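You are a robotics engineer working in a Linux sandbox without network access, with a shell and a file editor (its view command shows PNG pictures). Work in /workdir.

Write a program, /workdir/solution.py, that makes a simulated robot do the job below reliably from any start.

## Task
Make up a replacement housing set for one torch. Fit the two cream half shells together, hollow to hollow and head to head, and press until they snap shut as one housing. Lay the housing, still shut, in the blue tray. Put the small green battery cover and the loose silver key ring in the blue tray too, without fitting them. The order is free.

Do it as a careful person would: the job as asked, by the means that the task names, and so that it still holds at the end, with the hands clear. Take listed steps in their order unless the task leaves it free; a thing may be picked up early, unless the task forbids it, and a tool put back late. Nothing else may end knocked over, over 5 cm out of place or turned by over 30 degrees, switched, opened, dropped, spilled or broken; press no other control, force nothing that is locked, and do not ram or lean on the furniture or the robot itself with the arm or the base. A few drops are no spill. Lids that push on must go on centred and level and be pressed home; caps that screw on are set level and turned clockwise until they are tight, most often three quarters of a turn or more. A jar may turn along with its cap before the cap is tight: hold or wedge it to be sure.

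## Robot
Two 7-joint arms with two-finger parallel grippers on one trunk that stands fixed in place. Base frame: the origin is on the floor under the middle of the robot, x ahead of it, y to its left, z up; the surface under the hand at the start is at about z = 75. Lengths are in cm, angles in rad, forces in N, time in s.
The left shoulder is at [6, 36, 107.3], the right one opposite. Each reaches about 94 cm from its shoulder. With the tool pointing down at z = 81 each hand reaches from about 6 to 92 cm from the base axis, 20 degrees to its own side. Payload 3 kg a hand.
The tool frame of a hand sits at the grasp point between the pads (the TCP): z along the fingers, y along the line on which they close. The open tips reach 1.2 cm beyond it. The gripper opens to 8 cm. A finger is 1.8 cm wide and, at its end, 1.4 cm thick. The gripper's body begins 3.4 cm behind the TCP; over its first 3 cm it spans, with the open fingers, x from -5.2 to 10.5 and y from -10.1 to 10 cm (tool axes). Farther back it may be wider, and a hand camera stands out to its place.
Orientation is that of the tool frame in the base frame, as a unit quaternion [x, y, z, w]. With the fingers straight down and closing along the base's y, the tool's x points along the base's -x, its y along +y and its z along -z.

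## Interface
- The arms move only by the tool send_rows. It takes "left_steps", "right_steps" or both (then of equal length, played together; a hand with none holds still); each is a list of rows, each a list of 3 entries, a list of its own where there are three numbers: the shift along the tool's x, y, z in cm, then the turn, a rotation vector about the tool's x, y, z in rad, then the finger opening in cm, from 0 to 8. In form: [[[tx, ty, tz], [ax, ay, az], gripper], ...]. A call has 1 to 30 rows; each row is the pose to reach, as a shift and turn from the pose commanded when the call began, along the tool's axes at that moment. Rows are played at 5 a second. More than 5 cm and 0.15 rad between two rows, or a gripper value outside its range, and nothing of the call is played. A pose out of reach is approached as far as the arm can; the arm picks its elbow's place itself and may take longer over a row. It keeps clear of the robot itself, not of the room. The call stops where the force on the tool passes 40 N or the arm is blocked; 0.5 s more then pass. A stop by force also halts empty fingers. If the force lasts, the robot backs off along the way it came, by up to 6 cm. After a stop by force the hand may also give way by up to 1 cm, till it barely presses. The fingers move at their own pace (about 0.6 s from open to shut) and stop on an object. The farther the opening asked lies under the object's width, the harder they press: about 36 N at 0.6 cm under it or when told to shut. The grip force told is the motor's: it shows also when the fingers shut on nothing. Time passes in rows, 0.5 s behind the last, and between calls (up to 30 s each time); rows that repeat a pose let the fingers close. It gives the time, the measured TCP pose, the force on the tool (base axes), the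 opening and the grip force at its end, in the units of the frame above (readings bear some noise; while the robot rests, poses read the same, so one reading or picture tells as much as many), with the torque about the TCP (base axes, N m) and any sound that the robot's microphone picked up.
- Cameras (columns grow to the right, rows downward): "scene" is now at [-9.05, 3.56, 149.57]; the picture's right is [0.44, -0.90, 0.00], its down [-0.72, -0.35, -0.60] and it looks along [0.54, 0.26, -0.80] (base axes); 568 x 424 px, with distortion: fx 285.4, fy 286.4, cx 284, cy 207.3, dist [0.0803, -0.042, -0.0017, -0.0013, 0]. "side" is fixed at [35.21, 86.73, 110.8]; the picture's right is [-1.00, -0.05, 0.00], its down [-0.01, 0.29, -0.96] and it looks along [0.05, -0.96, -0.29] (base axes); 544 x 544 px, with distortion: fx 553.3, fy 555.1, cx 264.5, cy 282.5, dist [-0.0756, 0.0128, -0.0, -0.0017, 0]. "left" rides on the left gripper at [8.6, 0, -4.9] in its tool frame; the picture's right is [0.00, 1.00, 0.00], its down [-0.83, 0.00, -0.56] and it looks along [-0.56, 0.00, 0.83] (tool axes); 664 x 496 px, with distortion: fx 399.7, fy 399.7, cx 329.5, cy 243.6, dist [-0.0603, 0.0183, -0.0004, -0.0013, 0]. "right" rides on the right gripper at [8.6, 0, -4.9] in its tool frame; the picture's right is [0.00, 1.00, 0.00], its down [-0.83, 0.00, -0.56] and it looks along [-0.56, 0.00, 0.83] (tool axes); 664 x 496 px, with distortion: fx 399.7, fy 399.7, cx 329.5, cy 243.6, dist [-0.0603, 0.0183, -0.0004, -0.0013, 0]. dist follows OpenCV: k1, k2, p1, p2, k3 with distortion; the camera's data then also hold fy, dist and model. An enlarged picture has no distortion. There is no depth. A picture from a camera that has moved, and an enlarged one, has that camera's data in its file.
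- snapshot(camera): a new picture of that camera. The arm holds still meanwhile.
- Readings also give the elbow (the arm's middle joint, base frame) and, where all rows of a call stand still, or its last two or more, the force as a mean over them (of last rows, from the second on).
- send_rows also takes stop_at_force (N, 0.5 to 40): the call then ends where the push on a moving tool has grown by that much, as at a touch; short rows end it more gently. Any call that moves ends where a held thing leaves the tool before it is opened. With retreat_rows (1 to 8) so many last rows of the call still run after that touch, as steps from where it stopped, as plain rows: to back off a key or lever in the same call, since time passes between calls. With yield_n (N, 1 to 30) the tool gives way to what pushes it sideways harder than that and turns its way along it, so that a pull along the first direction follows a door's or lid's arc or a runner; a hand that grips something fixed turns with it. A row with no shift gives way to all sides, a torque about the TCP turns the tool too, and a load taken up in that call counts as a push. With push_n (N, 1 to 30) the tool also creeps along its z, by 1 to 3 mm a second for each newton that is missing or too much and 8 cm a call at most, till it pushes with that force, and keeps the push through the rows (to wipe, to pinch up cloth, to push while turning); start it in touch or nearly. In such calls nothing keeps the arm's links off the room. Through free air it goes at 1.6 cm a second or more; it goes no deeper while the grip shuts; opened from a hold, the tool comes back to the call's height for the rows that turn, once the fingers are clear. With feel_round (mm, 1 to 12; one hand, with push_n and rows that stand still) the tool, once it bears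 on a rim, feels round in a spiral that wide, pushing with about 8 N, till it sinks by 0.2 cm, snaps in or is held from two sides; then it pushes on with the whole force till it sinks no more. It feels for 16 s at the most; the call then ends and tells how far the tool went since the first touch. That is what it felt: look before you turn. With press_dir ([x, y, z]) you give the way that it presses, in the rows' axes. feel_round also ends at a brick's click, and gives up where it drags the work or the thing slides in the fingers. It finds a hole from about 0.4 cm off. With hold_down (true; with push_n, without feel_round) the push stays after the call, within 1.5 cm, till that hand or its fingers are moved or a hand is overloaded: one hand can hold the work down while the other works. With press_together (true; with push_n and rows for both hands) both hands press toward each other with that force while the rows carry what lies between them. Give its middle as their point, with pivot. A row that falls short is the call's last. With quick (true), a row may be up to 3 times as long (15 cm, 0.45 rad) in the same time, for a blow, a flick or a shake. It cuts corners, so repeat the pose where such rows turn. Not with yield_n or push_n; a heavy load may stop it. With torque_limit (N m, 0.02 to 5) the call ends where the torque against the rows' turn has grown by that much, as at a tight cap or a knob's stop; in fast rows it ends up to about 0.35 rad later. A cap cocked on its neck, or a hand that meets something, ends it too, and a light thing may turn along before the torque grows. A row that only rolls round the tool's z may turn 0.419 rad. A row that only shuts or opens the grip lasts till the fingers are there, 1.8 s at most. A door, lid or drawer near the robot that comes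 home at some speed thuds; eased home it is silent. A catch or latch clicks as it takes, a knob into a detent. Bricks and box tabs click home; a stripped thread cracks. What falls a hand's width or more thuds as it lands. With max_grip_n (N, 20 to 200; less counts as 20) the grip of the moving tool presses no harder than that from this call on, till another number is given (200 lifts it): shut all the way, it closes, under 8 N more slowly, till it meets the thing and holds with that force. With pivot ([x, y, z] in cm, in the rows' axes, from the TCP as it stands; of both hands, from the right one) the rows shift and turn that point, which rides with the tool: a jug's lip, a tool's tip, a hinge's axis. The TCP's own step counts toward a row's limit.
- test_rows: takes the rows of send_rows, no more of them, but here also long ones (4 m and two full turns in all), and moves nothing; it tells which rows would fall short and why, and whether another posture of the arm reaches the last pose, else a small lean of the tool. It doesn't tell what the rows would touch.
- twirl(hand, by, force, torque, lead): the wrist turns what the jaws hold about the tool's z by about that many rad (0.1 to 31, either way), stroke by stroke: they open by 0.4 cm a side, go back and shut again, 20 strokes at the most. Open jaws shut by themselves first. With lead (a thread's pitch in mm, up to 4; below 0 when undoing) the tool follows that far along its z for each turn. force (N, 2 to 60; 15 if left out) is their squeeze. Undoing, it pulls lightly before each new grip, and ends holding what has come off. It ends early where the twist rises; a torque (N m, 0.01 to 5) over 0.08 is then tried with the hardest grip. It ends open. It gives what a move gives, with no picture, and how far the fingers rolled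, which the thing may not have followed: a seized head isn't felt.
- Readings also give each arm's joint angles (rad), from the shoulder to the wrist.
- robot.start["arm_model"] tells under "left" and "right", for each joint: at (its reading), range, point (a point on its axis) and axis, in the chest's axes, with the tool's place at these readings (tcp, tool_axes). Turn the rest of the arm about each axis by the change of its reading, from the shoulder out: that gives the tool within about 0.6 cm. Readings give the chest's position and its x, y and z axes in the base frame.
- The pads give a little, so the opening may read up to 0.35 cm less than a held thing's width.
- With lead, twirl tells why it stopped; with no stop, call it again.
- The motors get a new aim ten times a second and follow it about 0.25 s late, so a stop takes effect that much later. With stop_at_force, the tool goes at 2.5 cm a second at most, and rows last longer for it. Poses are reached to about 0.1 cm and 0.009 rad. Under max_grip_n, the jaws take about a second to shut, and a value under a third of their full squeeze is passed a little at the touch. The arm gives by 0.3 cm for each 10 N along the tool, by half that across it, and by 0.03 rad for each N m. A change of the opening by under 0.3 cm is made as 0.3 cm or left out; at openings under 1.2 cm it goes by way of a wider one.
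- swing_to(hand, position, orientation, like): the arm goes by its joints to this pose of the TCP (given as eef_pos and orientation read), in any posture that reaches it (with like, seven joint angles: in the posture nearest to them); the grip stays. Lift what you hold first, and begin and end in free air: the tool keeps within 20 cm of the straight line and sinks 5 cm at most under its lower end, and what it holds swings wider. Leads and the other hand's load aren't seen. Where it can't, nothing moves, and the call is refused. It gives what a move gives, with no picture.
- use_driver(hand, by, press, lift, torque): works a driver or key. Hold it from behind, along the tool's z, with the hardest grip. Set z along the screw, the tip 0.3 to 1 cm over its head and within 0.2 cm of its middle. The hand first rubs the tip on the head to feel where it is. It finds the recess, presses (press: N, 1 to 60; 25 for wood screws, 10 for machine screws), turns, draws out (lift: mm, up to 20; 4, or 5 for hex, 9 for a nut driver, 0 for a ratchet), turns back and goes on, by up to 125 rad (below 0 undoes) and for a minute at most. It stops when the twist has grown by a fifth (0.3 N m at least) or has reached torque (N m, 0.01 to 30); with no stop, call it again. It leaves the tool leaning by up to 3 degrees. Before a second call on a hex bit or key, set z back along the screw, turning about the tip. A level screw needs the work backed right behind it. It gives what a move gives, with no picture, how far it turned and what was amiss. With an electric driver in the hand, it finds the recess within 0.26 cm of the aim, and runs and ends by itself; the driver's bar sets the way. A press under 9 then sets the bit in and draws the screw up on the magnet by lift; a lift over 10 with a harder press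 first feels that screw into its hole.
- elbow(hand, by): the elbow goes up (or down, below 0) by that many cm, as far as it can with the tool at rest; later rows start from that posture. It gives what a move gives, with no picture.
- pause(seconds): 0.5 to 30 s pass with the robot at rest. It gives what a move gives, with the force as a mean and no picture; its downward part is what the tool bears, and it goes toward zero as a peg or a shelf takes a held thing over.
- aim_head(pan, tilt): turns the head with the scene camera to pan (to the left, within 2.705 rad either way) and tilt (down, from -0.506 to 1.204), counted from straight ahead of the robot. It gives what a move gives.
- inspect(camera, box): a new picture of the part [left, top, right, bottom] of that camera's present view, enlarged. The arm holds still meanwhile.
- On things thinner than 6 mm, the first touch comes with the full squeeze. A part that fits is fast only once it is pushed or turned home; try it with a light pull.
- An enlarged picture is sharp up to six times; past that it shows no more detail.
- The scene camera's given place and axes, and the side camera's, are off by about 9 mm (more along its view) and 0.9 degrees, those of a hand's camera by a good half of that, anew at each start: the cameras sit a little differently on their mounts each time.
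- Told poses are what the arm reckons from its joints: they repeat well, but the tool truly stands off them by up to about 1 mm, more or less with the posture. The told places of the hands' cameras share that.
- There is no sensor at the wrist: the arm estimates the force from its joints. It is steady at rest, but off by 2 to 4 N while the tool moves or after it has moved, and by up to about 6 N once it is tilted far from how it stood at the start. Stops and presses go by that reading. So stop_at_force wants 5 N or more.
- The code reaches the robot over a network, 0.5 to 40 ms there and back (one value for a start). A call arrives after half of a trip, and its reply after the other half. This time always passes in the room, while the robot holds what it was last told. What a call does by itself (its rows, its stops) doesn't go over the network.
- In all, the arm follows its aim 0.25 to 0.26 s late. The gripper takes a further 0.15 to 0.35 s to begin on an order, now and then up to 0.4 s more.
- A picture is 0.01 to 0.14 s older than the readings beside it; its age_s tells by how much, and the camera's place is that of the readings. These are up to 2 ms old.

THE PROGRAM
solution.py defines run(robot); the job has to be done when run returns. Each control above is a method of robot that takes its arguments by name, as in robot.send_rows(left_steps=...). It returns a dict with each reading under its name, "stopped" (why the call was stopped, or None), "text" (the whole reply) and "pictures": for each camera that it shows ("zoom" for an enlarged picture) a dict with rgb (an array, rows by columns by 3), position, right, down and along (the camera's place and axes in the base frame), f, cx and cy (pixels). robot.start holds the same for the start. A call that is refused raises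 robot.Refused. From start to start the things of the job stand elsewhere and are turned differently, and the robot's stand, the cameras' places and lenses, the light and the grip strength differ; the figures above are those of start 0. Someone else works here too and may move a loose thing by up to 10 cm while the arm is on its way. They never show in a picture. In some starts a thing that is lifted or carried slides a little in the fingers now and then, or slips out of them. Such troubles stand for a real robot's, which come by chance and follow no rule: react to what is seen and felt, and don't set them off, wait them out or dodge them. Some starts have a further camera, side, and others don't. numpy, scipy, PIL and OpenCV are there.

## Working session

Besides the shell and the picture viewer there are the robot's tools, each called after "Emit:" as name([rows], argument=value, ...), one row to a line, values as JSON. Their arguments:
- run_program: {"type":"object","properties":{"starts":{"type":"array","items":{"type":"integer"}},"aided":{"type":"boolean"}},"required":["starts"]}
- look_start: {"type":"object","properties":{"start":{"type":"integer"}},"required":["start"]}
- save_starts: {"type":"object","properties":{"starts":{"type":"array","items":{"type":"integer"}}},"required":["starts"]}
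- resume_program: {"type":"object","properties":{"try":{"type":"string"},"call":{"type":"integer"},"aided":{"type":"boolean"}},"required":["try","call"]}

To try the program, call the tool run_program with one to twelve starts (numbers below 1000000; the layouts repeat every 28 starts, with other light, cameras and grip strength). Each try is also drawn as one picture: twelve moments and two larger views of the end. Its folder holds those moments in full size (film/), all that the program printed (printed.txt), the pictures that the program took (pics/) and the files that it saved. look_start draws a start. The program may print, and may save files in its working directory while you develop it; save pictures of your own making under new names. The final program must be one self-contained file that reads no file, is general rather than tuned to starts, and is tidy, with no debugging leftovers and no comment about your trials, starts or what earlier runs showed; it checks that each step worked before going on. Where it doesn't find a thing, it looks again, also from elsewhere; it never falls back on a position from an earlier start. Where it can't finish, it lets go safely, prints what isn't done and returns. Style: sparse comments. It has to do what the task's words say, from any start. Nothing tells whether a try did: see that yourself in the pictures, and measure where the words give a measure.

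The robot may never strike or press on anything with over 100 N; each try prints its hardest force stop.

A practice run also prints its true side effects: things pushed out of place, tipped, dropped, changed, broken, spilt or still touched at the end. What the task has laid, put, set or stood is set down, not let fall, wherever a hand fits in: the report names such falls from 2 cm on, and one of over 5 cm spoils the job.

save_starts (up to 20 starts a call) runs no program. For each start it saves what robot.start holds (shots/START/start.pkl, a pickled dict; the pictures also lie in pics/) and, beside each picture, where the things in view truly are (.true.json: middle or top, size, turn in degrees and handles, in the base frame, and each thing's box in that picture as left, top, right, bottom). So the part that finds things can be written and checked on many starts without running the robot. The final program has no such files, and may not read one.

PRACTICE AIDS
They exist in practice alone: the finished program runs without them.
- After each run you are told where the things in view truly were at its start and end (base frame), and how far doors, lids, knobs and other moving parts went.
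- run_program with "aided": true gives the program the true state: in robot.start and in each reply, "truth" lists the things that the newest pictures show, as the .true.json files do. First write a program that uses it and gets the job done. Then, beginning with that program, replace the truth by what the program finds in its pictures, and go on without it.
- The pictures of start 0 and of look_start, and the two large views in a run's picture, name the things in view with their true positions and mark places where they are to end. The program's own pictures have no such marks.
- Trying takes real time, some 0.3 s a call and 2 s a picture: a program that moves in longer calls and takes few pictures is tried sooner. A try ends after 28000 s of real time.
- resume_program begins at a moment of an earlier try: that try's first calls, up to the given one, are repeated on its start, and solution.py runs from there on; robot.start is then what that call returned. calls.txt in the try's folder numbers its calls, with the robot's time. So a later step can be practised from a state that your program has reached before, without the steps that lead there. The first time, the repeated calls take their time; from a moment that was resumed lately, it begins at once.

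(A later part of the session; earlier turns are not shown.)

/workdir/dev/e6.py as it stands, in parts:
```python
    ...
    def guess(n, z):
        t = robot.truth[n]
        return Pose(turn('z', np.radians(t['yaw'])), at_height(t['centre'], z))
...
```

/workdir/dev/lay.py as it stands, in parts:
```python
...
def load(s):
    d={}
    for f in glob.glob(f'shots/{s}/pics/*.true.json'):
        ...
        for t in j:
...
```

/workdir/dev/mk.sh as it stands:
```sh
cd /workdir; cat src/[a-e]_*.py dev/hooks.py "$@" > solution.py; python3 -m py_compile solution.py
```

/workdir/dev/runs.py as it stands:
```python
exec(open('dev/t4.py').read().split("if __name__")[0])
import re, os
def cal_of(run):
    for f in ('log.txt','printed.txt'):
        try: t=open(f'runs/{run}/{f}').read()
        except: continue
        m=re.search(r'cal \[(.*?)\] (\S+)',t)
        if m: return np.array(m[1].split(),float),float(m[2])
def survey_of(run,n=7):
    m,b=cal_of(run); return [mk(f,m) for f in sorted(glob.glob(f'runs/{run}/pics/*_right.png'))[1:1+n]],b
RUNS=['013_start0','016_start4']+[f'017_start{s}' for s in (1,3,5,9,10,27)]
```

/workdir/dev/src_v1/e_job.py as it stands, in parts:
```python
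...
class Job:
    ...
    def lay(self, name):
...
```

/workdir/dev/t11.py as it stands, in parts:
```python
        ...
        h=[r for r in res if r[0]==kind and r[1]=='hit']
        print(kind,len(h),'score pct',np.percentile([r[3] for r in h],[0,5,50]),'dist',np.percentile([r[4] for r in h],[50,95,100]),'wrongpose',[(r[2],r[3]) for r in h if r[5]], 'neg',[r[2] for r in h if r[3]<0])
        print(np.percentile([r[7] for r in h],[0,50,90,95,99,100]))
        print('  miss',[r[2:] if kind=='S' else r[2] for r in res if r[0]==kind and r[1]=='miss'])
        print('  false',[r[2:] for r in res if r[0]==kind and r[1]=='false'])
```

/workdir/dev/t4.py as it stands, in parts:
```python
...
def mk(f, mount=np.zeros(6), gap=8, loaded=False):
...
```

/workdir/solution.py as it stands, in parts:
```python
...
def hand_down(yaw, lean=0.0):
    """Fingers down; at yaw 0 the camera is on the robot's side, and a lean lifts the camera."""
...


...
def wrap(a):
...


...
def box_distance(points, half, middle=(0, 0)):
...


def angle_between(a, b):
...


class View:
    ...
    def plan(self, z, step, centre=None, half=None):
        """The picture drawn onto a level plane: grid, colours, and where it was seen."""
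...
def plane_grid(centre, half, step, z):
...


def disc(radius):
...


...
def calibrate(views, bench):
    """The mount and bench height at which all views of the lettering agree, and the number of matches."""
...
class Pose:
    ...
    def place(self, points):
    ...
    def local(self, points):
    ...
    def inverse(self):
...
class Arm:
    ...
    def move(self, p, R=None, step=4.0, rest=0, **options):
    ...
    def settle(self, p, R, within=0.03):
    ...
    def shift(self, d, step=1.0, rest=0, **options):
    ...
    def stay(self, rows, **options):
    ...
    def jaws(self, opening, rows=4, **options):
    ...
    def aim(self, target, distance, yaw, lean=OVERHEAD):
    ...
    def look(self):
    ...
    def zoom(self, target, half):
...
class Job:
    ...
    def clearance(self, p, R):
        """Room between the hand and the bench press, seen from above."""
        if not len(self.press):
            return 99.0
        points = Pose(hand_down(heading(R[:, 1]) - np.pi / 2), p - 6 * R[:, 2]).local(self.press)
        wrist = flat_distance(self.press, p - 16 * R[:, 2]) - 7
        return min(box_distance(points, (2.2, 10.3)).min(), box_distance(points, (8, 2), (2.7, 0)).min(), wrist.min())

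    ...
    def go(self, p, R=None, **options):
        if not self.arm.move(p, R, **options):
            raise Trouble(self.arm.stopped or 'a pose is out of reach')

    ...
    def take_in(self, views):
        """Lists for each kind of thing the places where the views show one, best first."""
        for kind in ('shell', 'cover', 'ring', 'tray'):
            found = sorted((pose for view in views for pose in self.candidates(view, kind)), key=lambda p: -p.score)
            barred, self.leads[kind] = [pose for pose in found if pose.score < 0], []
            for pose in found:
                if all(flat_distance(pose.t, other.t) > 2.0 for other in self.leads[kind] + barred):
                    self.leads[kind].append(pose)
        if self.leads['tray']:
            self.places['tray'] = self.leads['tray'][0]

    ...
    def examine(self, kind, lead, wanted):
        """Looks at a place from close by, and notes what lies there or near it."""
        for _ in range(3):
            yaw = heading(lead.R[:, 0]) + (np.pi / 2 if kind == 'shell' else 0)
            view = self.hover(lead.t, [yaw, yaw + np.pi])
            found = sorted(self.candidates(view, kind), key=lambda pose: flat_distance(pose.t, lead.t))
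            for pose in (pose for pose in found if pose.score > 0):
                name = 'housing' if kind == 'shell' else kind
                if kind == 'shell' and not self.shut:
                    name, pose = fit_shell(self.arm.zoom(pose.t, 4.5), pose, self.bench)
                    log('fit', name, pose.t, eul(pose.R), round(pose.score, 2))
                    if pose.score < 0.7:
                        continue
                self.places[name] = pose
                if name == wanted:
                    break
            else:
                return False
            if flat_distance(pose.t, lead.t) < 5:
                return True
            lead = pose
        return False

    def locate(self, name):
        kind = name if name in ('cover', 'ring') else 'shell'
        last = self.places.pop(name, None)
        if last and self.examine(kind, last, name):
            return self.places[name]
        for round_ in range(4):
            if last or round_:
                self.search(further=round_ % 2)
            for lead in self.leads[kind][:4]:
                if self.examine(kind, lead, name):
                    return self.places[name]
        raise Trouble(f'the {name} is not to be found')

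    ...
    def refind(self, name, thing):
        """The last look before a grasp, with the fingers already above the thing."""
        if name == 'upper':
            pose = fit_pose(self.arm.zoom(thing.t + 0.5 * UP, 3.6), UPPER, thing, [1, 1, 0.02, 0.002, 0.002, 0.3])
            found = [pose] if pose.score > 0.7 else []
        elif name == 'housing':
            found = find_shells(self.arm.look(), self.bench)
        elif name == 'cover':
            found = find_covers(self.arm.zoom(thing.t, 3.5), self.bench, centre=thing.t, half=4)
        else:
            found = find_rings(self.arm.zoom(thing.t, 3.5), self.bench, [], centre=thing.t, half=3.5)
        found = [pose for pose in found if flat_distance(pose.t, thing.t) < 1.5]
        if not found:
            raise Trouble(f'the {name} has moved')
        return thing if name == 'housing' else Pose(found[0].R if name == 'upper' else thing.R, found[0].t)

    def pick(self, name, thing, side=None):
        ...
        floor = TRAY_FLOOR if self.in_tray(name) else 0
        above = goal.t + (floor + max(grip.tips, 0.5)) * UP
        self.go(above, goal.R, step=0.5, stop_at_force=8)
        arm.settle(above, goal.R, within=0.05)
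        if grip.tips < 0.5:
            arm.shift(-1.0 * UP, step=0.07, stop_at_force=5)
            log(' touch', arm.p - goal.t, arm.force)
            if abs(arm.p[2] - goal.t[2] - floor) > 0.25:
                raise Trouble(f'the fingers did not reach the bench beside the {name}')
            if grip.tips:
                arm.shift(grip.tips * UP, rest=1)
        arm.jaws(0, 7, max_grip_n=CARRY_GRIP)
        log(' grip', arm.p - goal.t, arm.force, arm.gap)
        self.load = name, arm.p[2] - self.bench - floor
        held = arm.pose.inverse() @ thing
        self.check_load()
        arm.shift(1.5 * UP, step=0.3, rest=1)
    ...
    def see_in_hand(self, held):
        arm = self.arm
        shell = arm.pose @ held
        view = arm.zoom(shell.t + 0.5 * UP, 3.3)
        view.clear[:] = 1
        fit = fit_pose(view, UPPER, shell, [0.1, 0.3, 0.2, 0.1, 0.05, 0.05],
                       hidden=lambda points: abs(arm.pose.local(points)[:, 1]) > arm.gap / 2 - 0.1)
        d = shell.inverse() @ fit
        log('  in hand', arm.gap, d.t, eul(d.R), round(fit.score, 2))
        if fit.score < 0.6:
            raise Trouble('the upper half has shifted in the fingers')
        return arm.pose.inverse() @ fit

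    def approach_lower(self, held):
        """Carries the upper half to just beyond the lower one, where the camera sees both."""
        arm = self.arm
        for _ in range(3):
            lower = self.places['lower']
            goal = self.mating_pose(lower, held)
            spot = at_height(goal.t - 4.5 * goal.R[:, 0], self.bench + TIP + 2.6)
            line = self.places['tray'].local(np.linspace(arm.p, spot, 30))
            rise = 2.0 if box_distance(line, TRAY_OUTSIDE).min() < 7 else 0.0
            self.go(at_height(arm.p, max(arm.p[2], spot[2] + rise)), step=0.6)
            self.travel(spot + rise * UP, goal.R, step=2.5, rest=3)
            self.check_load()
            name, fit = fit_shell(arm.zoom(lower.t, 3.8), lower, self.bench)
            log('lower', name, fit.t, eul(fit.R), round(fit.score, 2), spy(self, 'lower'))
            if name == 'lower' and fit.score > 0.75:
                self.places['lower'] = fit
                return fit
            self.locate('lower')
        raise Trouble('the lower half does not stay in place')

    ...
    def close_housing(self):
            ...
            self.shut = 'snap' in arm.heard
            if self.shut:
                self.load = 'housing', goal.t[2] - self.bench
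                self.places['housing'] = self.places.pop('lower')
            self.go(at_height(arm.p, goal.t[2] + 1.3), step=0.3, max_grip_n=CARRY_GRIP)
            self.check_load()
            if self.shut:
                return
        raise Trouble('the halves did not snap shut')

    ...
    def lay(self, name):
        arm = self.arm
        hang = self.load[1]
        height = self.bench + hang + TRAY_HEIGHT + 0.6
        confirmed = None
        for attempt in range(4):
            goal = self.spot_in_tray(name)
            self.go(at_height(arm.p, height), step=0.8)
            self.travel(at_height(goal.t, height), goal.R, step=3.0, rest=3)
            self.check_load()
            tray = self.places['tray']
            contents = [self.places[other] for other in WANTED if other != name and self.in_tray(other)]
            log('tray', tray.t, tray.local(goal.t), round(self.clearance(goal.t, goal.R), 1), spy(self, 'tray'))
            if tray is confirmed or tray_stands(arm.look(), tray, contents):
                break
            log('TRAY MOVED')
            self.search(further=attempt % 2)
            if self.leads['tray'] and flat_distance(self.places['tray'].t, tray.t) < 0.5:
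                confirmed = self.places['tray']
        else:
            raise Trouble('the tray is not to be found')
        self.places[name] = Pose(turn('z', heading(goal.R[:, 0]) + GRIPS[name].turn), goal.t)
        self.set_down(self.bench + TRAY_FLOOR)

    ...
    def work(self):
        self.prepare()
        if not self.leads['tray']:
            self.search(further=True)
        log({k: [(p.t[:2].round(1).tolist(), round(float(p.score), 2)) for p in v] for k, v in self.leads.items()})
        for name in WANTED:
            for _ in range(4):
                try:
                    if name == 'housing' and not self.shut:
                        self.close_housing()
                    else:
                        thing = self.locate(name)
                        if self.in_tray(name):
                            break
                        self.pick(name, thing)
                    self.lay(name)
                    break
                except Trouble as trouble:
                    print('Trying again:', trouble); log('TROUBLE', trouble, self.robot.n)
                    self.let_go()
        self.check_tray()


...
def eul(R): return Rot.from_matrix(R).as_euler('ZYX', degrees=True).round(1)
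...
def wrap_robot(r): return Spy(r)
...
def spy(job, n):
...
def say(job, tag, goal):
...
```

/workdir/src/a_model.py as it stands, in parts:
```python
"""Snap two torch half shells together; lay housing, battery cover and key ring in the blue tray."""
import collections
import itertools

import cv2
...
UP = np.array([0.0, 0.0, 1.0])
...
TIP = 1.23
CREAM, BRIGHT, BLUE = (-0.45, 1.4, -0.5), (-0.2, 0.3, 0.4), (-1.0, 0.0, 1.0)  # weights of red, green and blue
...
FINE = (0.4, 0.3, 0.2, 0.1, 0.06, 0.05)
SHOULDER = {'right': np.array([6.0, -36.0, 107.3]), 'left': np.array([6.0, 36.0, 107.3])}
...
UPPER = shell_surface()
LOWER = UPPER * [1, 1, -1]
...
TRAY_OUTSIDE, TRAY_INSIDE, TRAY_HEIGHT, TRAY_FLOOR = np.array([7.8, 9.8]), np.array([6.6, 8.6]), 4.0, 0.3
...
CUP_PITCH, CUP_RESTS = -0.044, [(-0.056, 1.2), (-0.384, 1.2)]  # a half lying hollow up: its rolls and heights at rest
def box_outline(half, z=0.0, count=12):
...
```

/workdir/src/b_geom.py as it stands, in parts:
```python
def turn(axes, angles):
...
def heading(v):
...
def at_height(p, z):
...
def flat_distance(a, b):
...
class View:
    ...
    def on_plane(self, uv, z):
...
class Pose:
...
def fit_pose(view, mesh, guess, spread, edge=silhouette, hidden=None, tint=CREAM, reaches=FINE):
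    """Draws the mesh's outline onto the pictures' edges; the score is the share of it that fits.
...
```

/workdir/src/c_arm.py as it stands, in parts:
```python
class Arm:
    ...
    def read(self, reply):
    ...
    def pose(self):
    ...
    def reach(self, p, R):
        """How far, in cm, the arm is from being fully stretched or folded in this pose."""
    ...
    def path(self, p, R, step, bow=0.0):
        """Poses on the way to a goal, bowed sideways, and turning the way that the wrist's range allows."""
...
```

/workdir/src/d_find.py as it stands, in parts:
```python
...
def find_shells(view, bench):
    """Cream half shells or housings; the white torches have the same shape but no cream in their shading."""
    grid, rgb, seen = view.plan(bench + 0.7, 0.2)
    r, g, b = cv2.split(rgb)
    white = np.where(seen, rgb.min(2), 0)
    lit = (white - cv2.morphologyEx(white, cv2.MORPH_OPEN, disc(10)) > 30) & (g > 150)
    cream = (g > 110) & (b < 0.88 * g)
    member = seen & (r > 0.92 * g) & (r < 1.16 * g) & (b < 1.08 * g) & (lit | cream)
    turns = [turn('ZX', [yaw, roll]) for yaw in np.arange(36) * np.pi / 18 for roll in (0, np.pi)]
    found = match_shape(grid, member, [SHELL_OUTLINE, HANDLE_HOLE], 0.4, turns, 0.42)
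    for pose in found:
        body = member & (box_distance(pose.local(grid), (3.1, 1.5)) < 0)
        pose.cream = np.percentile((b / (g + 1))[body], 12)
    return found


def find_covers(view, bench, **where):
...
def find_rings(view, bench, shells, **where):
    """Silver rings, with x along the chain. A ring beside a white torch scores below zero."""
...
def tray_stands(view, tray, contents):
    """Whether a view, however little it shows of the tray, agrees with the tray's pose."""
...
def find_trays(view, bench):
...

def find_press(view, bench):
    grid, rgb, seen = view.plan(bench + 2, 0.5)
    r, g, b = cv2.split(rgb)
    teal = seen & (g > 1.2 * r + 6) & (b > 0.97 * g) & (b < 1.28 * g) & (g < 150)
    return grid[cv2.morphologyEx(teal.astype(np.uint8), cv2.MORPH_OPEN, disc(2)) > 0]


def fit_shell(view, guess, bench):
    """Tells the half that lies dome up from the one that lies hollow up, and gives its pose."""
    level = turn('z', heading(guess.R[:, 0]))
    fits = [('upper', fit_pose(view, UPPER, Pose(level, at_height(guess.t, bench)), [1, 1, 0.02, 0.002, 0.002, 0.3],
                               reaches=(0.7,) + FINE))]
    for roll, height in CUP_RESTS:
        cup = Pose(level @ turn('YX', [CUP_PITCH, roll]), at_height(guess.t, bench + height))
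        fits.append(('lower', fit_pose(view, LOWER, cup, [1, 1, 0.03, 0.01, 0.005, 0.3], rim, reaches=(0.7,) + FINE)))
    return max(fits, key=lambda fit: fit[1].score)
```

```bash
cd /workdir; python3 - <<'EOF'
def sub(f, a, b, n=1):
    s=open(f).read(); assert a in s, (f,a); open(f,'w').write(s.replace(a,b,n))
D='src/d_find.py'
sub(D,"""        pose.cream = np.percentile((b / (g + 1))[body], 12)
    return found""","""        pose.score -= 8 * max(np.percentile((b / (g + 1))[body], 12) - 0.85, 0)
    return [pose for pose in found if pose.score > 0.42]""")
s=open('dev/t11.py').read()
s=s.replace("        print(np.percentile([r[7] for r in h],[0,50,90,95,99,100]))\n","").replace("r[1]=='false'])","r[1]=='false'][:8])").replace("r[1]=='miss'])","r[1]=='miss'][:12])").replace("for r in h if r[5]],","for r in h if r[5]][:6],")
open('dev/t11.py','w').write(s)
s=open(D).read()
a=s.index('def fit_shell')
s=s[:a]+'''def fit_dome(view, guess, reaches=FINE):
    return fit_pose(view, UPPER, guess, [1, 1, 0.02, 0.002, 0.002, 0.3], reaches=reaches)


def fit_cup(view, mesh, guess):
    """A half that lies hollow up shows either its rim or, where that is lit, its outer wall."""
    fits = [fit_pose(view, mesh, guess, [1, 1, 0.03, 0.01, 0.005, 0.3], edge, tint=tint, reaches=(0.7,) + FINE)
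            for edge, tint in ((rim, BRIGHT), (silhouette, CREAM))]
    return max(fits, key=lambda fit: fit.score)


def fit_shell(view, guess, bench):
    """Tells the half that lies dome up from the one that lies hollow up, and gives its pose."""
    level = turn('z', heading(guess.R[:, 0]))
    fits = [('upper', fit_dome(view, Pose(level, at_height(guess.t, bench)), (0.7,) + FINE))]
    for roll, height in CUP_RESTS:
        cup = Pose(level @ turn('YX', [CUP_PITCH, roll]), at_height(guess.t, bench + height))
        fits.append(('lower', fit_cup(view, LOWER, cup)))
    log('   ', [(n, round(float(f.score), 2)) for n, f in fits])
    return max(fits, key=lambda fit: fit[1].score)
'''
open(D,'w').write(s)
EOF
cat > dev/t13.py <<'EOF'
exec(open('dev/runs.py').read()); sys.path.insert(0,'dev'); import lay
def log(*a): out.append(a[1])
for run in ['016_start4','017_start1','017_start3','017_start5','017_start10','020_start27']:
    m,b=cal_of(run); s=int(run.split('start')[1])
    T={}
    for s2 in range(s%28,68,28): T.update(lay.load(s2))
    for f in sorted(glob.glob(f'runs/{run}/pics/*_zoom.png'))[:5]:
        v=mk(f,m); v.clear[:]=1
        c=v.on_plane([v.rgb.shape[1]/2,v.rgb.shape[0]/2],b+0.8)[0]
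        for n in ('lower shell','mating upper half'):
            t=T[n]
            if flat_distance(c,t['centre'])<2.5 and v.c[2]>b+7:
                out=[]; name,p=fit_shell(v,Pose(turn('z',np.radians(t['yaw']+4)),np.array(t['centre'])+[0.2,0.2,0]),b)
                print(run[4:],f[-12:-9],n[:3],round(v.c[2]-b),name,p.t[:2].round(2),np.degrees(heading(p.R[:,0])).round(1),t['yaw'],[x[1] for x in out[0]])
EOF
python3 dev/t13.py
```

```text
start4 021 mat 20 upper [48.  -3.1] 90.1 90.0 [1.0, 0.53, 0.38]
start4 025 low 20 lower [32.5 -1.1] -60.8 -61.0 [0.4, 1.0, 0.61]
start4 028 mat 20 upper [48.  -3.1] 90.1 90.0 [1.0, 0.53, 0.31]
start4 032 mat 9 upper [48.  -3.1] 90.0 90.0 [1.0, 0.42, 0.26]
start1 024 low 21 lower [ 57.4 -21.2] 9.8 10.0 [0.47, 0.98, 0.61]
start1 027 low 21 lower [ 57.4 -21.2] 9.8 10.0 [0.46, 0.99, 0.63]
start1 031 mat 21 upper [57.9  2.1] 90.2 90.0 [1.0, 0.55, 0.47]
start1 034 mat 10 upper [57.9  2.1] 90.2 90.0 [0.99, 0.41, 0.26]
start1 049 low 10 lower [ 57.4 -21.2] 9.6 10.0 [0.41, 0.98, 0.58]
start3 024 low 20 lower [ 49.  -24.4] 133.1 133.0 [0.4, 1.0, 0.5]
start3 027 low 20 lower [ 49.  -24.4] 133.1 133.0 [0.39, 1.0, 0.57]
start3 030 mat 21 upper [58.  -2.9] 90.1 90.0 [0.98, 0.42, 0.42]
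start3 034 mat 9 upper [58.  -2.9] 90.0 90.0 [1.0, 0.43, 0.29]
start3 047 low 10 lower [ 49.  -24.4] 133.2 133.0 [0.24, 1.0, 0.48]
start5 024 low 21 lower [ 42.6 -36.4] 54.1 54.0 [0.43, 1.0, 0.55]
start5 027 low 21 lower [ 42.6 -36.3] 54.1 54.0 [0.44, 1.0, 0.59]
start5 030 mat 20 upper [53.  -2.9] 90.2 90.0 [0.99, 0.43, 0.4]
start5 034 mat 10 upper [53.  -2.9] 90.1 90.0 [1.0, 0.45, 0.29]
start5 046 low 9 lower [ 42.6 -36.4] 54.2 54.0 [0.26, 1.0, 0.44]
start10 024 low 20 lower [ 57.9 -27.4] 104.6 104.0 [0.39, 1.0, 0.51]
start10 027 low 20 lower [ 57.8 -27.4] 104.6 104.0 [0.37, 1.0, 0.5]
start10 030 mat 20 upper [58.  2.] 90.1 90.0 [0.95, 0.48, 0.38]
start10 034 mat 9 upper [58.  2.] 90.0 90.0 [0.96, 0.37, 0.27]
start10 045 low 8 lower [ 57.9 -27.4] 104.9 104.0 [0.33, 0.99, 0.41]
start27 024 low 20 lower [ 34.1 -19.2] -71.8 -72.0 [0.29, 0.99, 0.67]
start27 027 low 20 lower [ 34.1 -19.2] -71.8 -72.0 [0.29, 0.98, 0.65]
start27 030 mat 20 upper [52.9  2.2] 90.1 90.0 [1.0, 0.45, 0.41]
start27 035 mat 9 upper [52.8  2.1] 90.2 90.0 [1.0, 0.46, 0.32]
start27 048 low 9 lower [ 34.1 -19.2] -71.9 -72.0 [0.32, 0.97, 0.62]
```

```bash
cd /workdir; cat > src/e_job.py <<'EOF'


class Trouble(Exception):
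    pass


# Where the camera looks, from how far, and the hand's yaw and lean.
SURVEY = [((44, -25), 33, 0.0, 0.6), ((60, -26), 30, 1.3, 0.45), ((58, -5), 30, 0.5, 0.15),
          ((46, 19), 38, 0.15, 0.3), ((58, 20), 42, 0.15, 0.0), ((42, -2), 30, 2.4, 0.6)]
CLOSE_UPS = [((46, -16), 18, 3.1, 0.1), ((46, -14), 17, 1.0, 0.0)]
FURTHER = [((33, -30), 30, 2.6, 0.0), ((54, -42), 36, 2.6, 0.6), ((70, -16), 34, 2.9, 0.5), ((60, 2), 32, 3.2, 0.6),
           ((38, 22), 40, 2.6, 0.45), ((32, 6), 36, 1.6, 0.5), ((50, -14), 40, -0.8, 0.6)]
HALF_SIZE = {'upper': (3.3, 1.8), 'lower': (3.3, 1.8), 'housing': (3.3, 1.9), 'cover': (1.9, 0.7), 'ring': (2.0, 1.4)}
CHAIN = 2.8

# turn: of the closing line from the thing's y; at: point in the thing's x and y; tips: their height over the floor.
Grip = collections.namedtuple('Grip', 'turn at opening widths tips cost')
END_GRIP = Grip(np.pi / 2, (-0.03, -0.12), 7.4, (5.9, 6.5), 0.1, 0)
GRIPS = {
    'upper': [END_GRIP, Grip(0, (-0.7, 0.15), 4.6, (2.2, 3.5), 0.1, 3), Grip(0, (2.0, -0.15), 3.6, (1.8, 3), 0.1, 4)],
    'housing': [Grip(np.pi / 2, (0, 0), 7.8, (5.9, 6.6), 0.7, 0), Grip(0, (-0.7, 0.15), 4.6, (2.2, 3.5), 0.4, 2),
                Grip(0, (2.0, -0.15), 3.6, (1.8, 3), 0.4, 3)],
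    'cover': [Grip(0, (x, 0), 2.8, (0.8, 1.5), 0, 2 * abs(x)) for x in (0, -1, 1)]
    + [Grip(np.pi / 2, (0, 0), 4.8, (3, 3.9), 0, 3)],
    'ring': [Grip(a, (0, 0), 3.9, (2, 2.8), 0, 3 * abs(a)) for a in (0, -0.5, 0.5, -1, 1)]}
# held: the thing's pose in the hand; hang: its depth under the TCP; origin: the hand's pose as it took it.
Load = collections.namedtuple('Load', 'name grip held hang origin')
CARRY_GRIP = 20


class Bench:
    """Knows where the things lie, and takes the right hand among them."""

    def __init__(self, robot):
        self.robot, self.arm = robot, Arm(robot, 'right')
        self.top = 75.0
        self.press = np.zeros((0, 3))
        self.places = {}
        self.leads = {}
        self.chained = []
        self.shut = False
        self.load = None

    def clearance(self, p, R):
        """Room between the hand and the bench press, seen from above."""
        if not len(self.press):
            return 99.0
        points = Pose(hand_down(heading(R[:, 1]) - np.pi / 2), p - 6 * R[:, 2]).local(self.press)
        wrist = flat_distance(self.press, p - 16 * R[:, 2]) - 7
        return min(box_distance(points, (2.2, 10.3)).min(), box_distance(points, (8, 2), (2.7, 0)).min(), wrist.min())

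    def comfort(self, pose):
        """The least of the margins, in cm, that a pose leaves the arm; up to 3."""
        p, R = pose.t, pose.R
        return min(self.clearance(p, R), 10 * (2.7 - abs(self.arm.twist(p, R))), 3 * self.arm.reach(p, R), 3)

    def merit(self, pose):
        twist = self.arm.twist(pose.t, pose.R)
        return self.comfort(pose) - 0.05 * (abs(twist - self.arm.twist(self.arm.p, self.arm.R)) + abs(twist))

    def outlines(self, but):
        return [pose.place(box_outline(HALF_SIZE[name], 0, 8)) for name, pose in self.places.items()
                if name not in (but, 'tray')]

    def finger_room(self, pose, opening, but):
        """Room between the open fingers and the tray's walls or the other things."""
        walls = self.places['tray'].place(np.vstack([box_outline(s, 0, 24) for s in (TRAY_OUTSIDE, TRAY_INSIDE)]))
        room = [box_distance(pose.local(points), (0.9, opening / 2 + 1.5)).min() for points in self.outlines(but)]
        return min(room + [box_distance(pose.local(walls), (1.2, opening / 2 + 2.6)).min()])

    def in_tray(self, point):
        return box_distance(self.places['tray'].local(point), TRAY_INSIDE) < 0

    def floor(self, point):
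        return self.top + TRAY_FLOOR * self.in_tray(point)

    def go(self, p, R=None, **options):
        if not self.arm.move(p, R, **options):
            raise Trouble(self.arm.stopped or 'a pose is out of reach')

    def rise(self, height, step=2.5):
        if self.arm.p[2] < height - 0.2:
            self.go(at_height(self.arm.p, height), step=step)

    def travel(self, p, R, **options):
        """Bows the way to keep off the press and, with a load, to pass over nothing."""
        below = self.outlines(self.load.name) if self.load else []

        def cost(bow):
            path = self.arm.path(p, R, 2.0, bow)
            hazards = [max(2.5 - self.clearance(q, Q), 0) + 3 * max(-self.arm.reach(q, Q), 0)
                       + 0.2 * sum(max(3.5 - flat_distance(points, q).min(), 0) for points in below) for q, Q in path]
            return 0.05 * abs(bow) + np.mean(hazards) * 10

        far = flat_distance(p, self.arm.p) > 8
        self.go(p, R, bow=min((0, 3, -3, 6, -6, 10, -10), key=cost) if far else 0, **options)

    def untangle(self):
        """Brings the elbow back on top where it has swung out."""
        arm = self.arm
        if abs(arm.joints[2]) > 1.0 and not self.load:
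            log('UNTANGLE', arm.joints)
            p, R = at_height((50, -24), self.top + 26), hand_down(1.0)
            arm.move(at_height(arm.p, max(arm.p[2], self.top + 14)))
            arm.move(p, R)
            arm.read(self.robot.swing_to(hand='right', position=p.tolist(), like=[0.27, 0, 0, 2.3, 0, 0.9, -0.73],
                                         orientation=Rot.from_matrix(R).as_quat().tolist()))

    def candidates(self, view, kind):
        if kind == 'tray':
            return find_trays(view, self.top)
        if kind == 'cover':
            return find_covers(view, self.top)
        if kind == 'shell':
            return [pose for pose in find_shells(view, self.top)
                    if not len(self.press) or flat_distance(self.press, pose.t).min() > 3]
        rings = find_rings(view, self.top, find_shells(view, self.top))
        if 'tray' in self.places:
            rings = [Pose(pose.R, pose.t, 1) if self.in_tray(pose.t) else pose for pose in rings]
        self.chained += [pose.t for pose in rings if pose.score < 0]
        return [pose for pose in rings if all(flat_distance(pose.t, p) > 1.5 for p in self.chained)]

    def take_in(self, views):
        """Lists for each kind of thing the places where the views show one, best first."""
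        for kind in ('tray', 'shell', 'cover', 'ring'):
            found = [pose for view in views for pose in self.candidates(view, kind)]
            barred, self.leads[kind] = list(self.chained) if kind == 'ring' else [], []
            for pose in sorted(found, key=lambda pose: -pose.score):
                if all(flat_distance(pose.t, p) > 2.0 for p in barred) and self.arm.reach(pose.t, hand_down(0)) > -5:
                    self.leads[kind].append(pose)
                    barred.append(pose.t)
            if kind != 'shell' and self.leads[kind] and (kind == 'tray' or kind not in self.places):
                self.places[kind] = self.leads[kind][0]

    def overlook(self, stations):
        views = []
        self.untangle()
        self.rise(self.top + 14)
        for spot, distance, yaw, lean in stations:
            pose = self.arm.aim(at_height(spot, self.top), distance, yaw, lean)
            if self.clearance(pose.t, pose.R) > 1:
                self.arm.move(pose.t, pose.R, rest=3)
                views.append(self.arm.look())
        return views

    def survey(self):
        left = Arm(self.robot, 'left')
        left.move(left.p + [-12, 0, 0])
        left.move([24, 52, 108])
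        views = self.overlook(SURVEY + CLOSE_UPS)
        self.arm.mount, self.top, count = calibrate(views, self.top)
        log('cal', self.arm.mount, round(self.top, 3), count, self.arm.cast)
        self.press = find_press(views, self.top)
        self.take_in(views)
        if 'tray' not in self.places:
            self.find_tray()
        log({k: [(p.t[:2].round(1).tolist(), round(float(p.score), 2)) for p in v] for k, v in self.leads.items()}, self.press.min(0), self.press.max(0))

    def find_tray(self):
        for stations in (SURVEY, FURTHER):
            self.take_in(self.overlook(stations))
            if self.leads['tray']:
                return
        raise Trouble('the tray is not to be found')

    def hover(self, target, yaws, distance=21):
        self.untangle()
        self.rise(self.top + 9)
        poses = [self.arm.aim(at_height(target, self.top), distance, yaw, lean) for yaw in yaws for lean in (0.3, 0.1)]
        goal = max(poses, key=lambda pose: self.merit(pose) + abs(pose.R[2, 0]))
        if self.comfort(goal) > -3:
            self.travel(goal.t, goal.R, rest=3)
        return self.arm.look()

    def identify(self, kind, pose):
        if kind != 'shell':
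            return kind, pose
        if self.shut:
            return 'housing', pose
        name, pose = fit_shell(self.arm.zoom(pose.t, 4.5), pose, self.top)
        log('fit', name, pose.t, eul(pose.R), round(pose.score, 2), spy(self, name))
        return name if pose.score > 0.75 else None, pose

    def examine(self, kind, lead, wanted):
        """Looks at a place from close by, and notes what lies there or near it."""
        for _ in range(3):
            yaw = heading(lead.R[:, 0]) + (np.pi / 2 if kind == 'shell' else 0)
            view = self.hover(lead.t, yaw + np.array([0, np.pi]))
            for pose in sorted(self.candidates(view, kind), key=lambda pose: flat_distance(pose.t, lead.t))[:3]:
                name, pose = self.identify(kind, pose)
                if name:
                    self.places[name] = pose
                if name == wanted:
                    break
            else:
                return False
            if flat_distance(pose.t, lead.t) < 5:
                return True
            lead = pose
        return False

    def locate(self, name):
        kind = name if name in ('cover', 'ring') else 'shell'
        last = self.places.get(name)
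        if last and self.examine(kind, last, name):
            return self.places[name]
        for stations in ([SURVEY, FURTHER] if last else [None, SURVEY, FURTHER]):
            if stations:
                self.take_in(self.overlook(stations))
            leads = self.leads[kind]
            if last:
                leads = sorted(leads, key=lambda pose: flat_distance(pose.t, last.t))
            taken = [pose.t for other, pose in self.places.items() if other not in (name, 'tray')]
            for lead in sorted(leads[:4], key=lambda pose: any(flat_distance(pose.t, p) < 1 for p in taken)):
                if self.examine(kind, lead, name):
                    return self.places[name]
        raise Trouble(f'the {name} is not to be found')


class Job(Bench):
    def __init__(self, robot):
        super().__init__(robot)
        self.laid = set()
        self.tray_doubted = False

    def grip_pose(self, thing, grip, side):
        yaw = heading(thing.R[:, 0]) + grip.turn + side * np.pi
        spot = thing.place([*grip.at, 0])
        return Pose(hand_down(yaw), at_height(spot, self.floor(thing.t) + TIP))

    def choose_grip(self, name, thing, bonus=lambda grip, side: 0):
        def worth(option):
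            pose = self.grip_pose(thing, *option)
            room = self.finger_room(pose, option[0].opening, name)
            return 20 * min(room - 0.2, 0) - option[0].cost + 0.5 * self.merit(pose) + bonus(*option)

        return max(itertools.product(GRIPS[name], (0, 1)), key=worth)

    def refind(self, name, thing):
        """The last look before a grasp, with the fingers already above the thing."""
        if name == 'upper':
            pose = fit_dome(self.arm.zoom(thing.t + 0.5 * UP, 3.6), thing)
            found = [pose] if pose.score > 0.7 else []
        elif name == 'housing':
            found = find_shells(self.arm.look(), self.top)
        elif name == 'cover':
            found = find_covers(self.arm.zoom(thing.t, 3.5), self.top, centre=thing.t, half=4)
        else:
            found = find_rings(self.arm.zoom(thing.t, 3.5), self.top, [], centre=thing.t, half=3.5)
        found = [pose for pose in found if flat_distance(pose.t, thing.t) < 1.5]
        if not found:
            raise Trouble(f'the {name} has moved')
        return thing if name == 'housing' else Pose(found[0].R if name == 'upper' else thing.R, found[0].t)

    def pick(self, name, thing, grip, side):
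        arm = self.arm
        goal = self.grip_pose(thing, grip, side)
        arm.opening = grip.opening
        self.travel(goal.t + 7 * UP, goal.R)
        self.go(goal.t + 3.2 * UP, goal.R, step=2.0, rest=3)
        thing = self.places[name] = self.refind(name, thing)
        log('pick', name, thing.t, eul(thing.R), grip.cost, side, spy(self, name))
        goal = self.grip_pose(thing, grip, side)
        above = goal.t + max(grip.tips, 0.5) * UP
        self.go(above, goal.R, step=0.5, stop_at_force=8)
        arm.settle(above, goal.R, within=0.05)
        if grip.tips < 0.5:
            arm.shift(-1.0 * UP, step=0.07, stop_at_force=5)
            log(' touch', arm.p - goal.t, arm.force)
            if abs(arm.p[2] - goal.t[2]) > 0.25:
                raise Trouble(f'the fingers did not reach the bench beside the {name}')
            if grip.tips:
                arm.shift(grip.tips * UP, rest=1)
        arm.jaws(0, 7, max_grip_n=CARRY_GRIP)
        log(' grip', arm.p - goal.t, arm.force, arm.gap, self.robot.n)
        self.load = Load(name, grip, arm.pose.inverse() @ thing, arm.p[2] - self.floor(thing.t), arm.pose)
        self.check_load()
        arm.shift(1.5 * UP, step=0.3, rest=1)
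        self.check_load()

    def check_load(self):
        low, high = self.load.grip.widths
        if not low < self.arm.gap < high or self.dropped():
            raise Trouble(f'the {self.load.name} is not held')

    def dropped(self):
        return self.arm.gap < 0.3 or 'left the tool' in (self.arm.stopped or '')

    def set_down(self):
        """Lowers the load until it is borne, lets go, and gives the height at which it was borne."""
        arm, load = self.arm, self.load
        level = self.floor(arm.p) + load.hang
        arm.move(at_height(arm.p, level + 0.5), step=0.5, stop_at_force=8)
        if not arm.stopped:
            arm.shift(-1.2 * UP, step=0.1, stop_at_force=5)
        log(' down', round(arm.p[2] - level, 2), arm.force, arm.gap)
        self.check_load()
        height = arm.p[2] - level
        self.places[load.name] = arm.pose @ load.held
        arm.jaws(min(arm.gap + 0.7, 8), 5)
        self.load = None
        self.go(arm.p + 5 * UP, step=1.0)
        return height

    def put_back(self, why):
        origin = self.load.origin
        self.travel(at_height(origin.t, self.arm.p[2]), origin.R, step=3.0)
        self.set_down()
        raise Trouble(why)

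    def let_go(self):
        """Frees the hand after a trouble, and lifts it clear."""
        arm = self.arm
        if self.load:
            self.places[self.load.name] = arm.pose @ self.load.held
            low = self.load.grip.widths[0]
            if not self.dropped() and (arm.gap > low or arm.p[2] < self.top + self.load.hang + 0.8):
                with contextlib.suppress(Trouble):
                    self.set_down()
        self.load = None
        arm.jaws(min(arm.gap + 0.7, 8), 2)
        arm.move(at_height(arm.p, max(arm.p[2], self.top + 10)), step=2.0)
        arm.jaws(8, 3)

    def see_in_hand(self):
        arm = self.arm
        shell = arm.pose @ self.load.held
        view = arm.zoom(shell.t + 0.5 * UP, 3.3)
        view.clear[:] = 1
        fit = fit_pose(view, UPPER, shell, [0.1, 0.3, 0.2, 0.1, 0.05, 0.05], reaches=(0.7,) + FINE,
                       hidden=lambda points: abs(arm.pose.local(points)[:, 1]) > arm.gap / 2 - 0.1)
        log('  in hand', arm.gap, (shell.inverse() @ fit).t, eul(shell.R.T @ fit.R), round(fit.score, 2))
        if fit.score < 0.6 or angle_between(fit.R, shell.R) > 0.25:
            self.put_back('the upper half has shifted in the fingers')
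        self.load = self.load._replace(held=arm.pose.inverse() @ fit)

    def mating_pose(self):
        lower = self.places['lower']
        roll = Rot.from_matrix(lower.R).as_euler('ZYX')[2] - CUP_RESTS[0][0]
        if abs(roll) > 0.15:
            lower = Pose(lower.R @ turn('x', -roll), lower.t + 1.15 * roll * lower.R[:, 1])
        return lower @ self.load.held.inverse()

    def approach_lower(self):
        """Carries the upper half to just beyond the lower one, where the camera sees both."""
        arm, lower, goal = self.arm, self.places['lower'], self.mating_pose()
        spot = at_height(goal.t - 4.5 * goal.R[:, 0], self.top + TIP + 2.4)
        line = self.places['tray'].local(np.linspace(arm.p, spot, 30))
        spot[2] += 2.2 * (box_distance(line, TRAY_OUTSIDE).min() < 6.5)
        self.rise(spot[2], step=0.6)
        self.travel(spot, goal.R, step=2.5, rest=3)
        self.check_load()
        name, fit = fit_shell(arm.zoom(lower.t, 3.8), lower, self.top)
        log('lower', name, fit.t, eul(fit.R), round(fit.score, 2), spy(self, 'lower'))
        if name != 'lower' or fit.score < 0.75:
            self.put_back('the lower half has moved')
        self.places['lower'] = fit

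    def press_home(self, goal):
        arm = self.arm
        self.go(at_height(goal.t, max(arm.p[2] - 1, goal.t[2] + 1.2)), goal.R, step=2.0)
        self.go(goal.t + 0.5 * UP, goal.R, step=0.4, stop_at_force=8)
        arm.settle(goal.t + 0.5 * UP, goal.R)
        arm.shift(-0.8 * UP, step=0.06, stop_at_force=5)
        say(self, 'touch', goal)
        self.check_load()
        arm.heard = ''
        if not arm.stopped or abs(arm.p[2] - goal.t[2] - 0.1) > 0.25:
            return False
        for force in (10, 16, 20, 24, 27, 30):
            arm.stay(8, push_n=force, max_grip_n=CARRY_GRIP if force < 15 else 200)
            say(self, force, goal)
            if 'snap' in arm.heard or arm.stopped:
                break
        for _ in range(5):
            if 'snap' in arm.heard or arm.stopped:
                break
            arm.shift(-0.2 * UP, step=0.04, rest=2)
            say(self, 'more', goal)
        return 'snap' in arm.heard

    def close_housing(self):
        lower = self.locate('lower')
        upper = self.locate('upper')

        def suits_lower(grip, side):
            pose = self.grip_pose(lower, END_GRIP, side)
            beyond = Pose(pose.R, pose.t - 4.5 * pose.R[:, 0])
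            return 0.5 * min(self.comfort(pose), self.comfort(beyond)) - 0.02 * flat_distance(beyond.t, upper.t)

        self.pick('upper', upper, *self.choose_grip('upper', upper, suits_lower))
        for _ in range(2):
            self.approach_lower()
            self.see_in_hand()
            goal = self.mating_pose()
            self.shut = self.press_home(goal)
            if self.shut:
                del self.places['upper']
                self.places['housing'] = self.places.pop('lower')
                self.load = self.load._replace(name='housing', hang=goal.t[2] - self.top, origin=goal)
            self.check_load()
            self.go(at_height(self.arm.p, goal.t[2] + 1.3), step=0.3, max_grip_n=CARRY_GRIP)
            self.check_load()
            if self.shut:
                return
        self.put_back('the halves did not snap shut')

    def spot_in_tray(self):
        """The hand's pose that leaves most room to the walls, the press and what lies in the tray."""
        tray, load = self.places['tray'], self.load
        outline = load.held.place(box_outline(HALF_SIZE[load.name], 0, 4))
        others = self.outlines(load.name)

        def worth(pose):
            thing = pose @ load.held
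            room = min([self.finger_room(pose, load.grip.widths[1] + 0.5, load.name),
                        -box_distance(tray.local(pose.place(outline)), TRAY_INSIDE).max()]
                       + [box_distance(thing.local(points), HALF_SIZE[load.name]).min() for points in others])
            aside = abs(tray.local(pose.t)[0]) if load.name == 'housing' else room
            return 4 * min(room, 1.0) + self.merit(pose) + 0.2 * aside

        spots = itertools.product(np.arange(-4, 4.1), np.arange(-6, 6.1), np.arange(4) * np.pi / 2)
        return max((Pose(hand_down(heading(tray.R[:, 0]) + yaw), tray.place([x, y, 0])) for x, y, yaw in spots), key=worth)

    def lay(self):
        arm, tray, name = self.arm, self.places['tray'], self.load.name
        goal = self.spot_in_tray()
        over = self.top + self.load.hang + TRAY_HEIGHT + 0.6
        self.rise(over, step=0.8)
        line = np.linspace(arm.p, at_height(goal.t, over), 40)
        crossing = line[abs(box_distance(tray.local(line), TRAY_OUTSIDE - 0.6)) < 2.5]
        if name == 'ring' and len(crossing) and not self.in_tray(arm.p):
            self.travel(crossing[0], goal.R, step=3.0)
            self.go(crossing[0] + CHAIN * UP, step=1.5)
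            self.go(crossing[-1] + CHAIN * UP, step=2.0)
        self.travel(at_height(goal.t, over), goal.R, step=3.0, rest=3)
        self.check_load()
        log('tray', tray.t, tray.local(goal.t), round(self.clearance(goal.t, goal.R), 1), spy(self, 'tray'))
        if not self.tray_doubted and not tray_stands(arm.look(), tray, [self.places[other] for other in self.laid]):
            self.tray_doubted = True
            with contextlib.suppress(Trouble):
                self.put_back('')
            self.let_go()
            self.find_tray()
            raise Trouble('the tray has moved')
        self.tray_doubted = False
        self.set_down()
        self.laid.add(name)

    def deliver(self, name):
        if name == 'housing' and not self.shut:
            self.close_housing()
        else:
            thing = self.locate(name)
            self.pick(name, thing, *self.choose_grip(name, thing))
        self.lay()

    def check_tray(self):
        """Gives what was laid in the tray but cannot be seen there."""
        tray, unseen = self.places['tray'], set(self.laid)
        self.arm.opening = 8
        yaws = np.arange(8) * np.pi / 4
        for _ in range(3):
            view = self.hover(tray.t, yaws, 24)
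            for name in list(unseen):
                found = self.candidates(view, 'shell' if name == 'housing' else name)
                log('check', name, [(p.t.round(1), round(p.score, 2)) for p in found if self.in_tray(p.t)])
                if any(self.in_tray(pose.t) for pose in found):
                    unseen.remove(name)
            if not unseen:
                break
            yaws = yaws[abs(wrap(yaws - heading(self.arm.R[:, 1]) + np.pi / 2)) > 0.9]
        return unseen

    def work(self):
        self.survey()
        for _ in range(2):
            for name in ('housing', 'cover', 'ring'):
                for _ in range(5):
                    if name in self.laid:
                        break
                    try:
                        self.deliver(name)
                    except (Trouble, self.robot.Refused) as trouble:
                        print('Trying again:', trouble)
                        log('TROUBLE', trouble, self.robot.n, self.arm.p)
                        self.let_go()
            self.laid -= self.check_tray()
            if len(self.laid) == 3:
                return


def run(robot):
    job = Job(wrap_robot(robot))
    try:
        job.work()
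    except (Trouble, robot.Refused) as trouble:
        print('Stopped:', trouble)
        job.let_go()
    if not job.shut:
        print('Not done: the halves are not snapped together.')
    for name in {'housing', 'cover', 'ring'} - job.laid:
        print(f'Not done: the {name} is not seen in the tray.')
EOF
python3 - <<'EOF'
def sub(f, a, b, n=1):
    s=open(f).read(); assert a in s, (f,a); open(f,'w').write(s.replace(a,b,n))
sub('src/a_model.py','import collections\n','import collections\nimport contextlib\n')
D='src/d_find.py'; s=open(D).read()
a=s.index('def find_press'); b=s.index('def fit_dome')
s=s[:a]+'''def find_press(views, bench):
    """Points along the edge of the largest teal patch."""
    grid = plane_grid((65, 0), 50, 0.5, bench + 2)
    teal = np.zeros(grid.shape[:2], np.uint8)
    for view in views:
        _, rgb, seen = view.plan(bench + 2, 0.5, (65, 0), 50)
        r, g, b = cv2.split(rgb)
        here = seen & (g > 1.2 * r + 6) & (b > 0.97 * g) & (b < 1.28 * g) & (g < 150)
        teal |= cv2.morphologyEx(here.astype(np.uint8), cv2.MORPH_OPEN, disc(2))
    patches = cv2.findContours(teal, cv2.RETR_EXTERNAL, cv2.CHAIN_APPROX_NONE)[0]
    j, i = max(patches, key=cv2.contourArea, default=np.zeros((0, 1, 2), int))[::2, 0].T
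    return grid[i, j]


'''+s[b:]
open(D,'w').write(s)
EOF
sh dev/mk.sh; python3 - <<'EOF'
exec(open('/workdir/solution.py').read())
class A(Arm):
    def __init__(s): s.name='right'
a=A()
for st in SURVEY+CLOSE_UPS+FURTHER:
    q=a.aim(at_height(st[0],75),*st[1:]); f=q.t-21*q.R[:,2]
    print(q.t.round(), f.round(), round(a.reach(q.t,q.R)), round(a.twist(q.t,q.R),1), round(flat_distance(f,SHOULDER['right'])))
EOF
```

```text
[ 48. -25.  99.] [ 60. -25. 116.] 21 -1.0 55
[ 60. -25.  97.] [ 63. -16. 115.] 18 0.3 60
[53. -7. 96.] [ 56.  -6. 117.] 20 -0.8 58
[ 42.  18. 104.] [ 48.  19. 124.] 7 -1.6 69
[ 43.  18. 105.] [ 43.  18. 126.] 12 -1.6 65
[39.  1. 96.] [ 30.   9. 113.] 22 0.8 51
[ 47. -16.  85.] [ 44. -16. 106.] 14 1.9 43
[ 45. -15.  84.] [ 45. -15. 105.] 15 -0.3 45
[ 40. -34.  95.] [ 40. -34. 116.] 6 1.8 34
[ 50. -40. 102.] [ 40. -34. 119.] 7 1.9 34
[ 68. -16. 100.] [ 58. -13. 119.] 21 1.8 57
[56.  2. 98.] [ 44.   1. 115.] 24 1.8 53
[ 38.  22. 106.] [ 30.  27. 125.] 10 0.8 67
[ 32.   8. 102.] [ 32.  18. 121.] 17 -0.2 60
[ 53. -17. 106.] [ 61. -26. 123.] 20 -2.0 56
```

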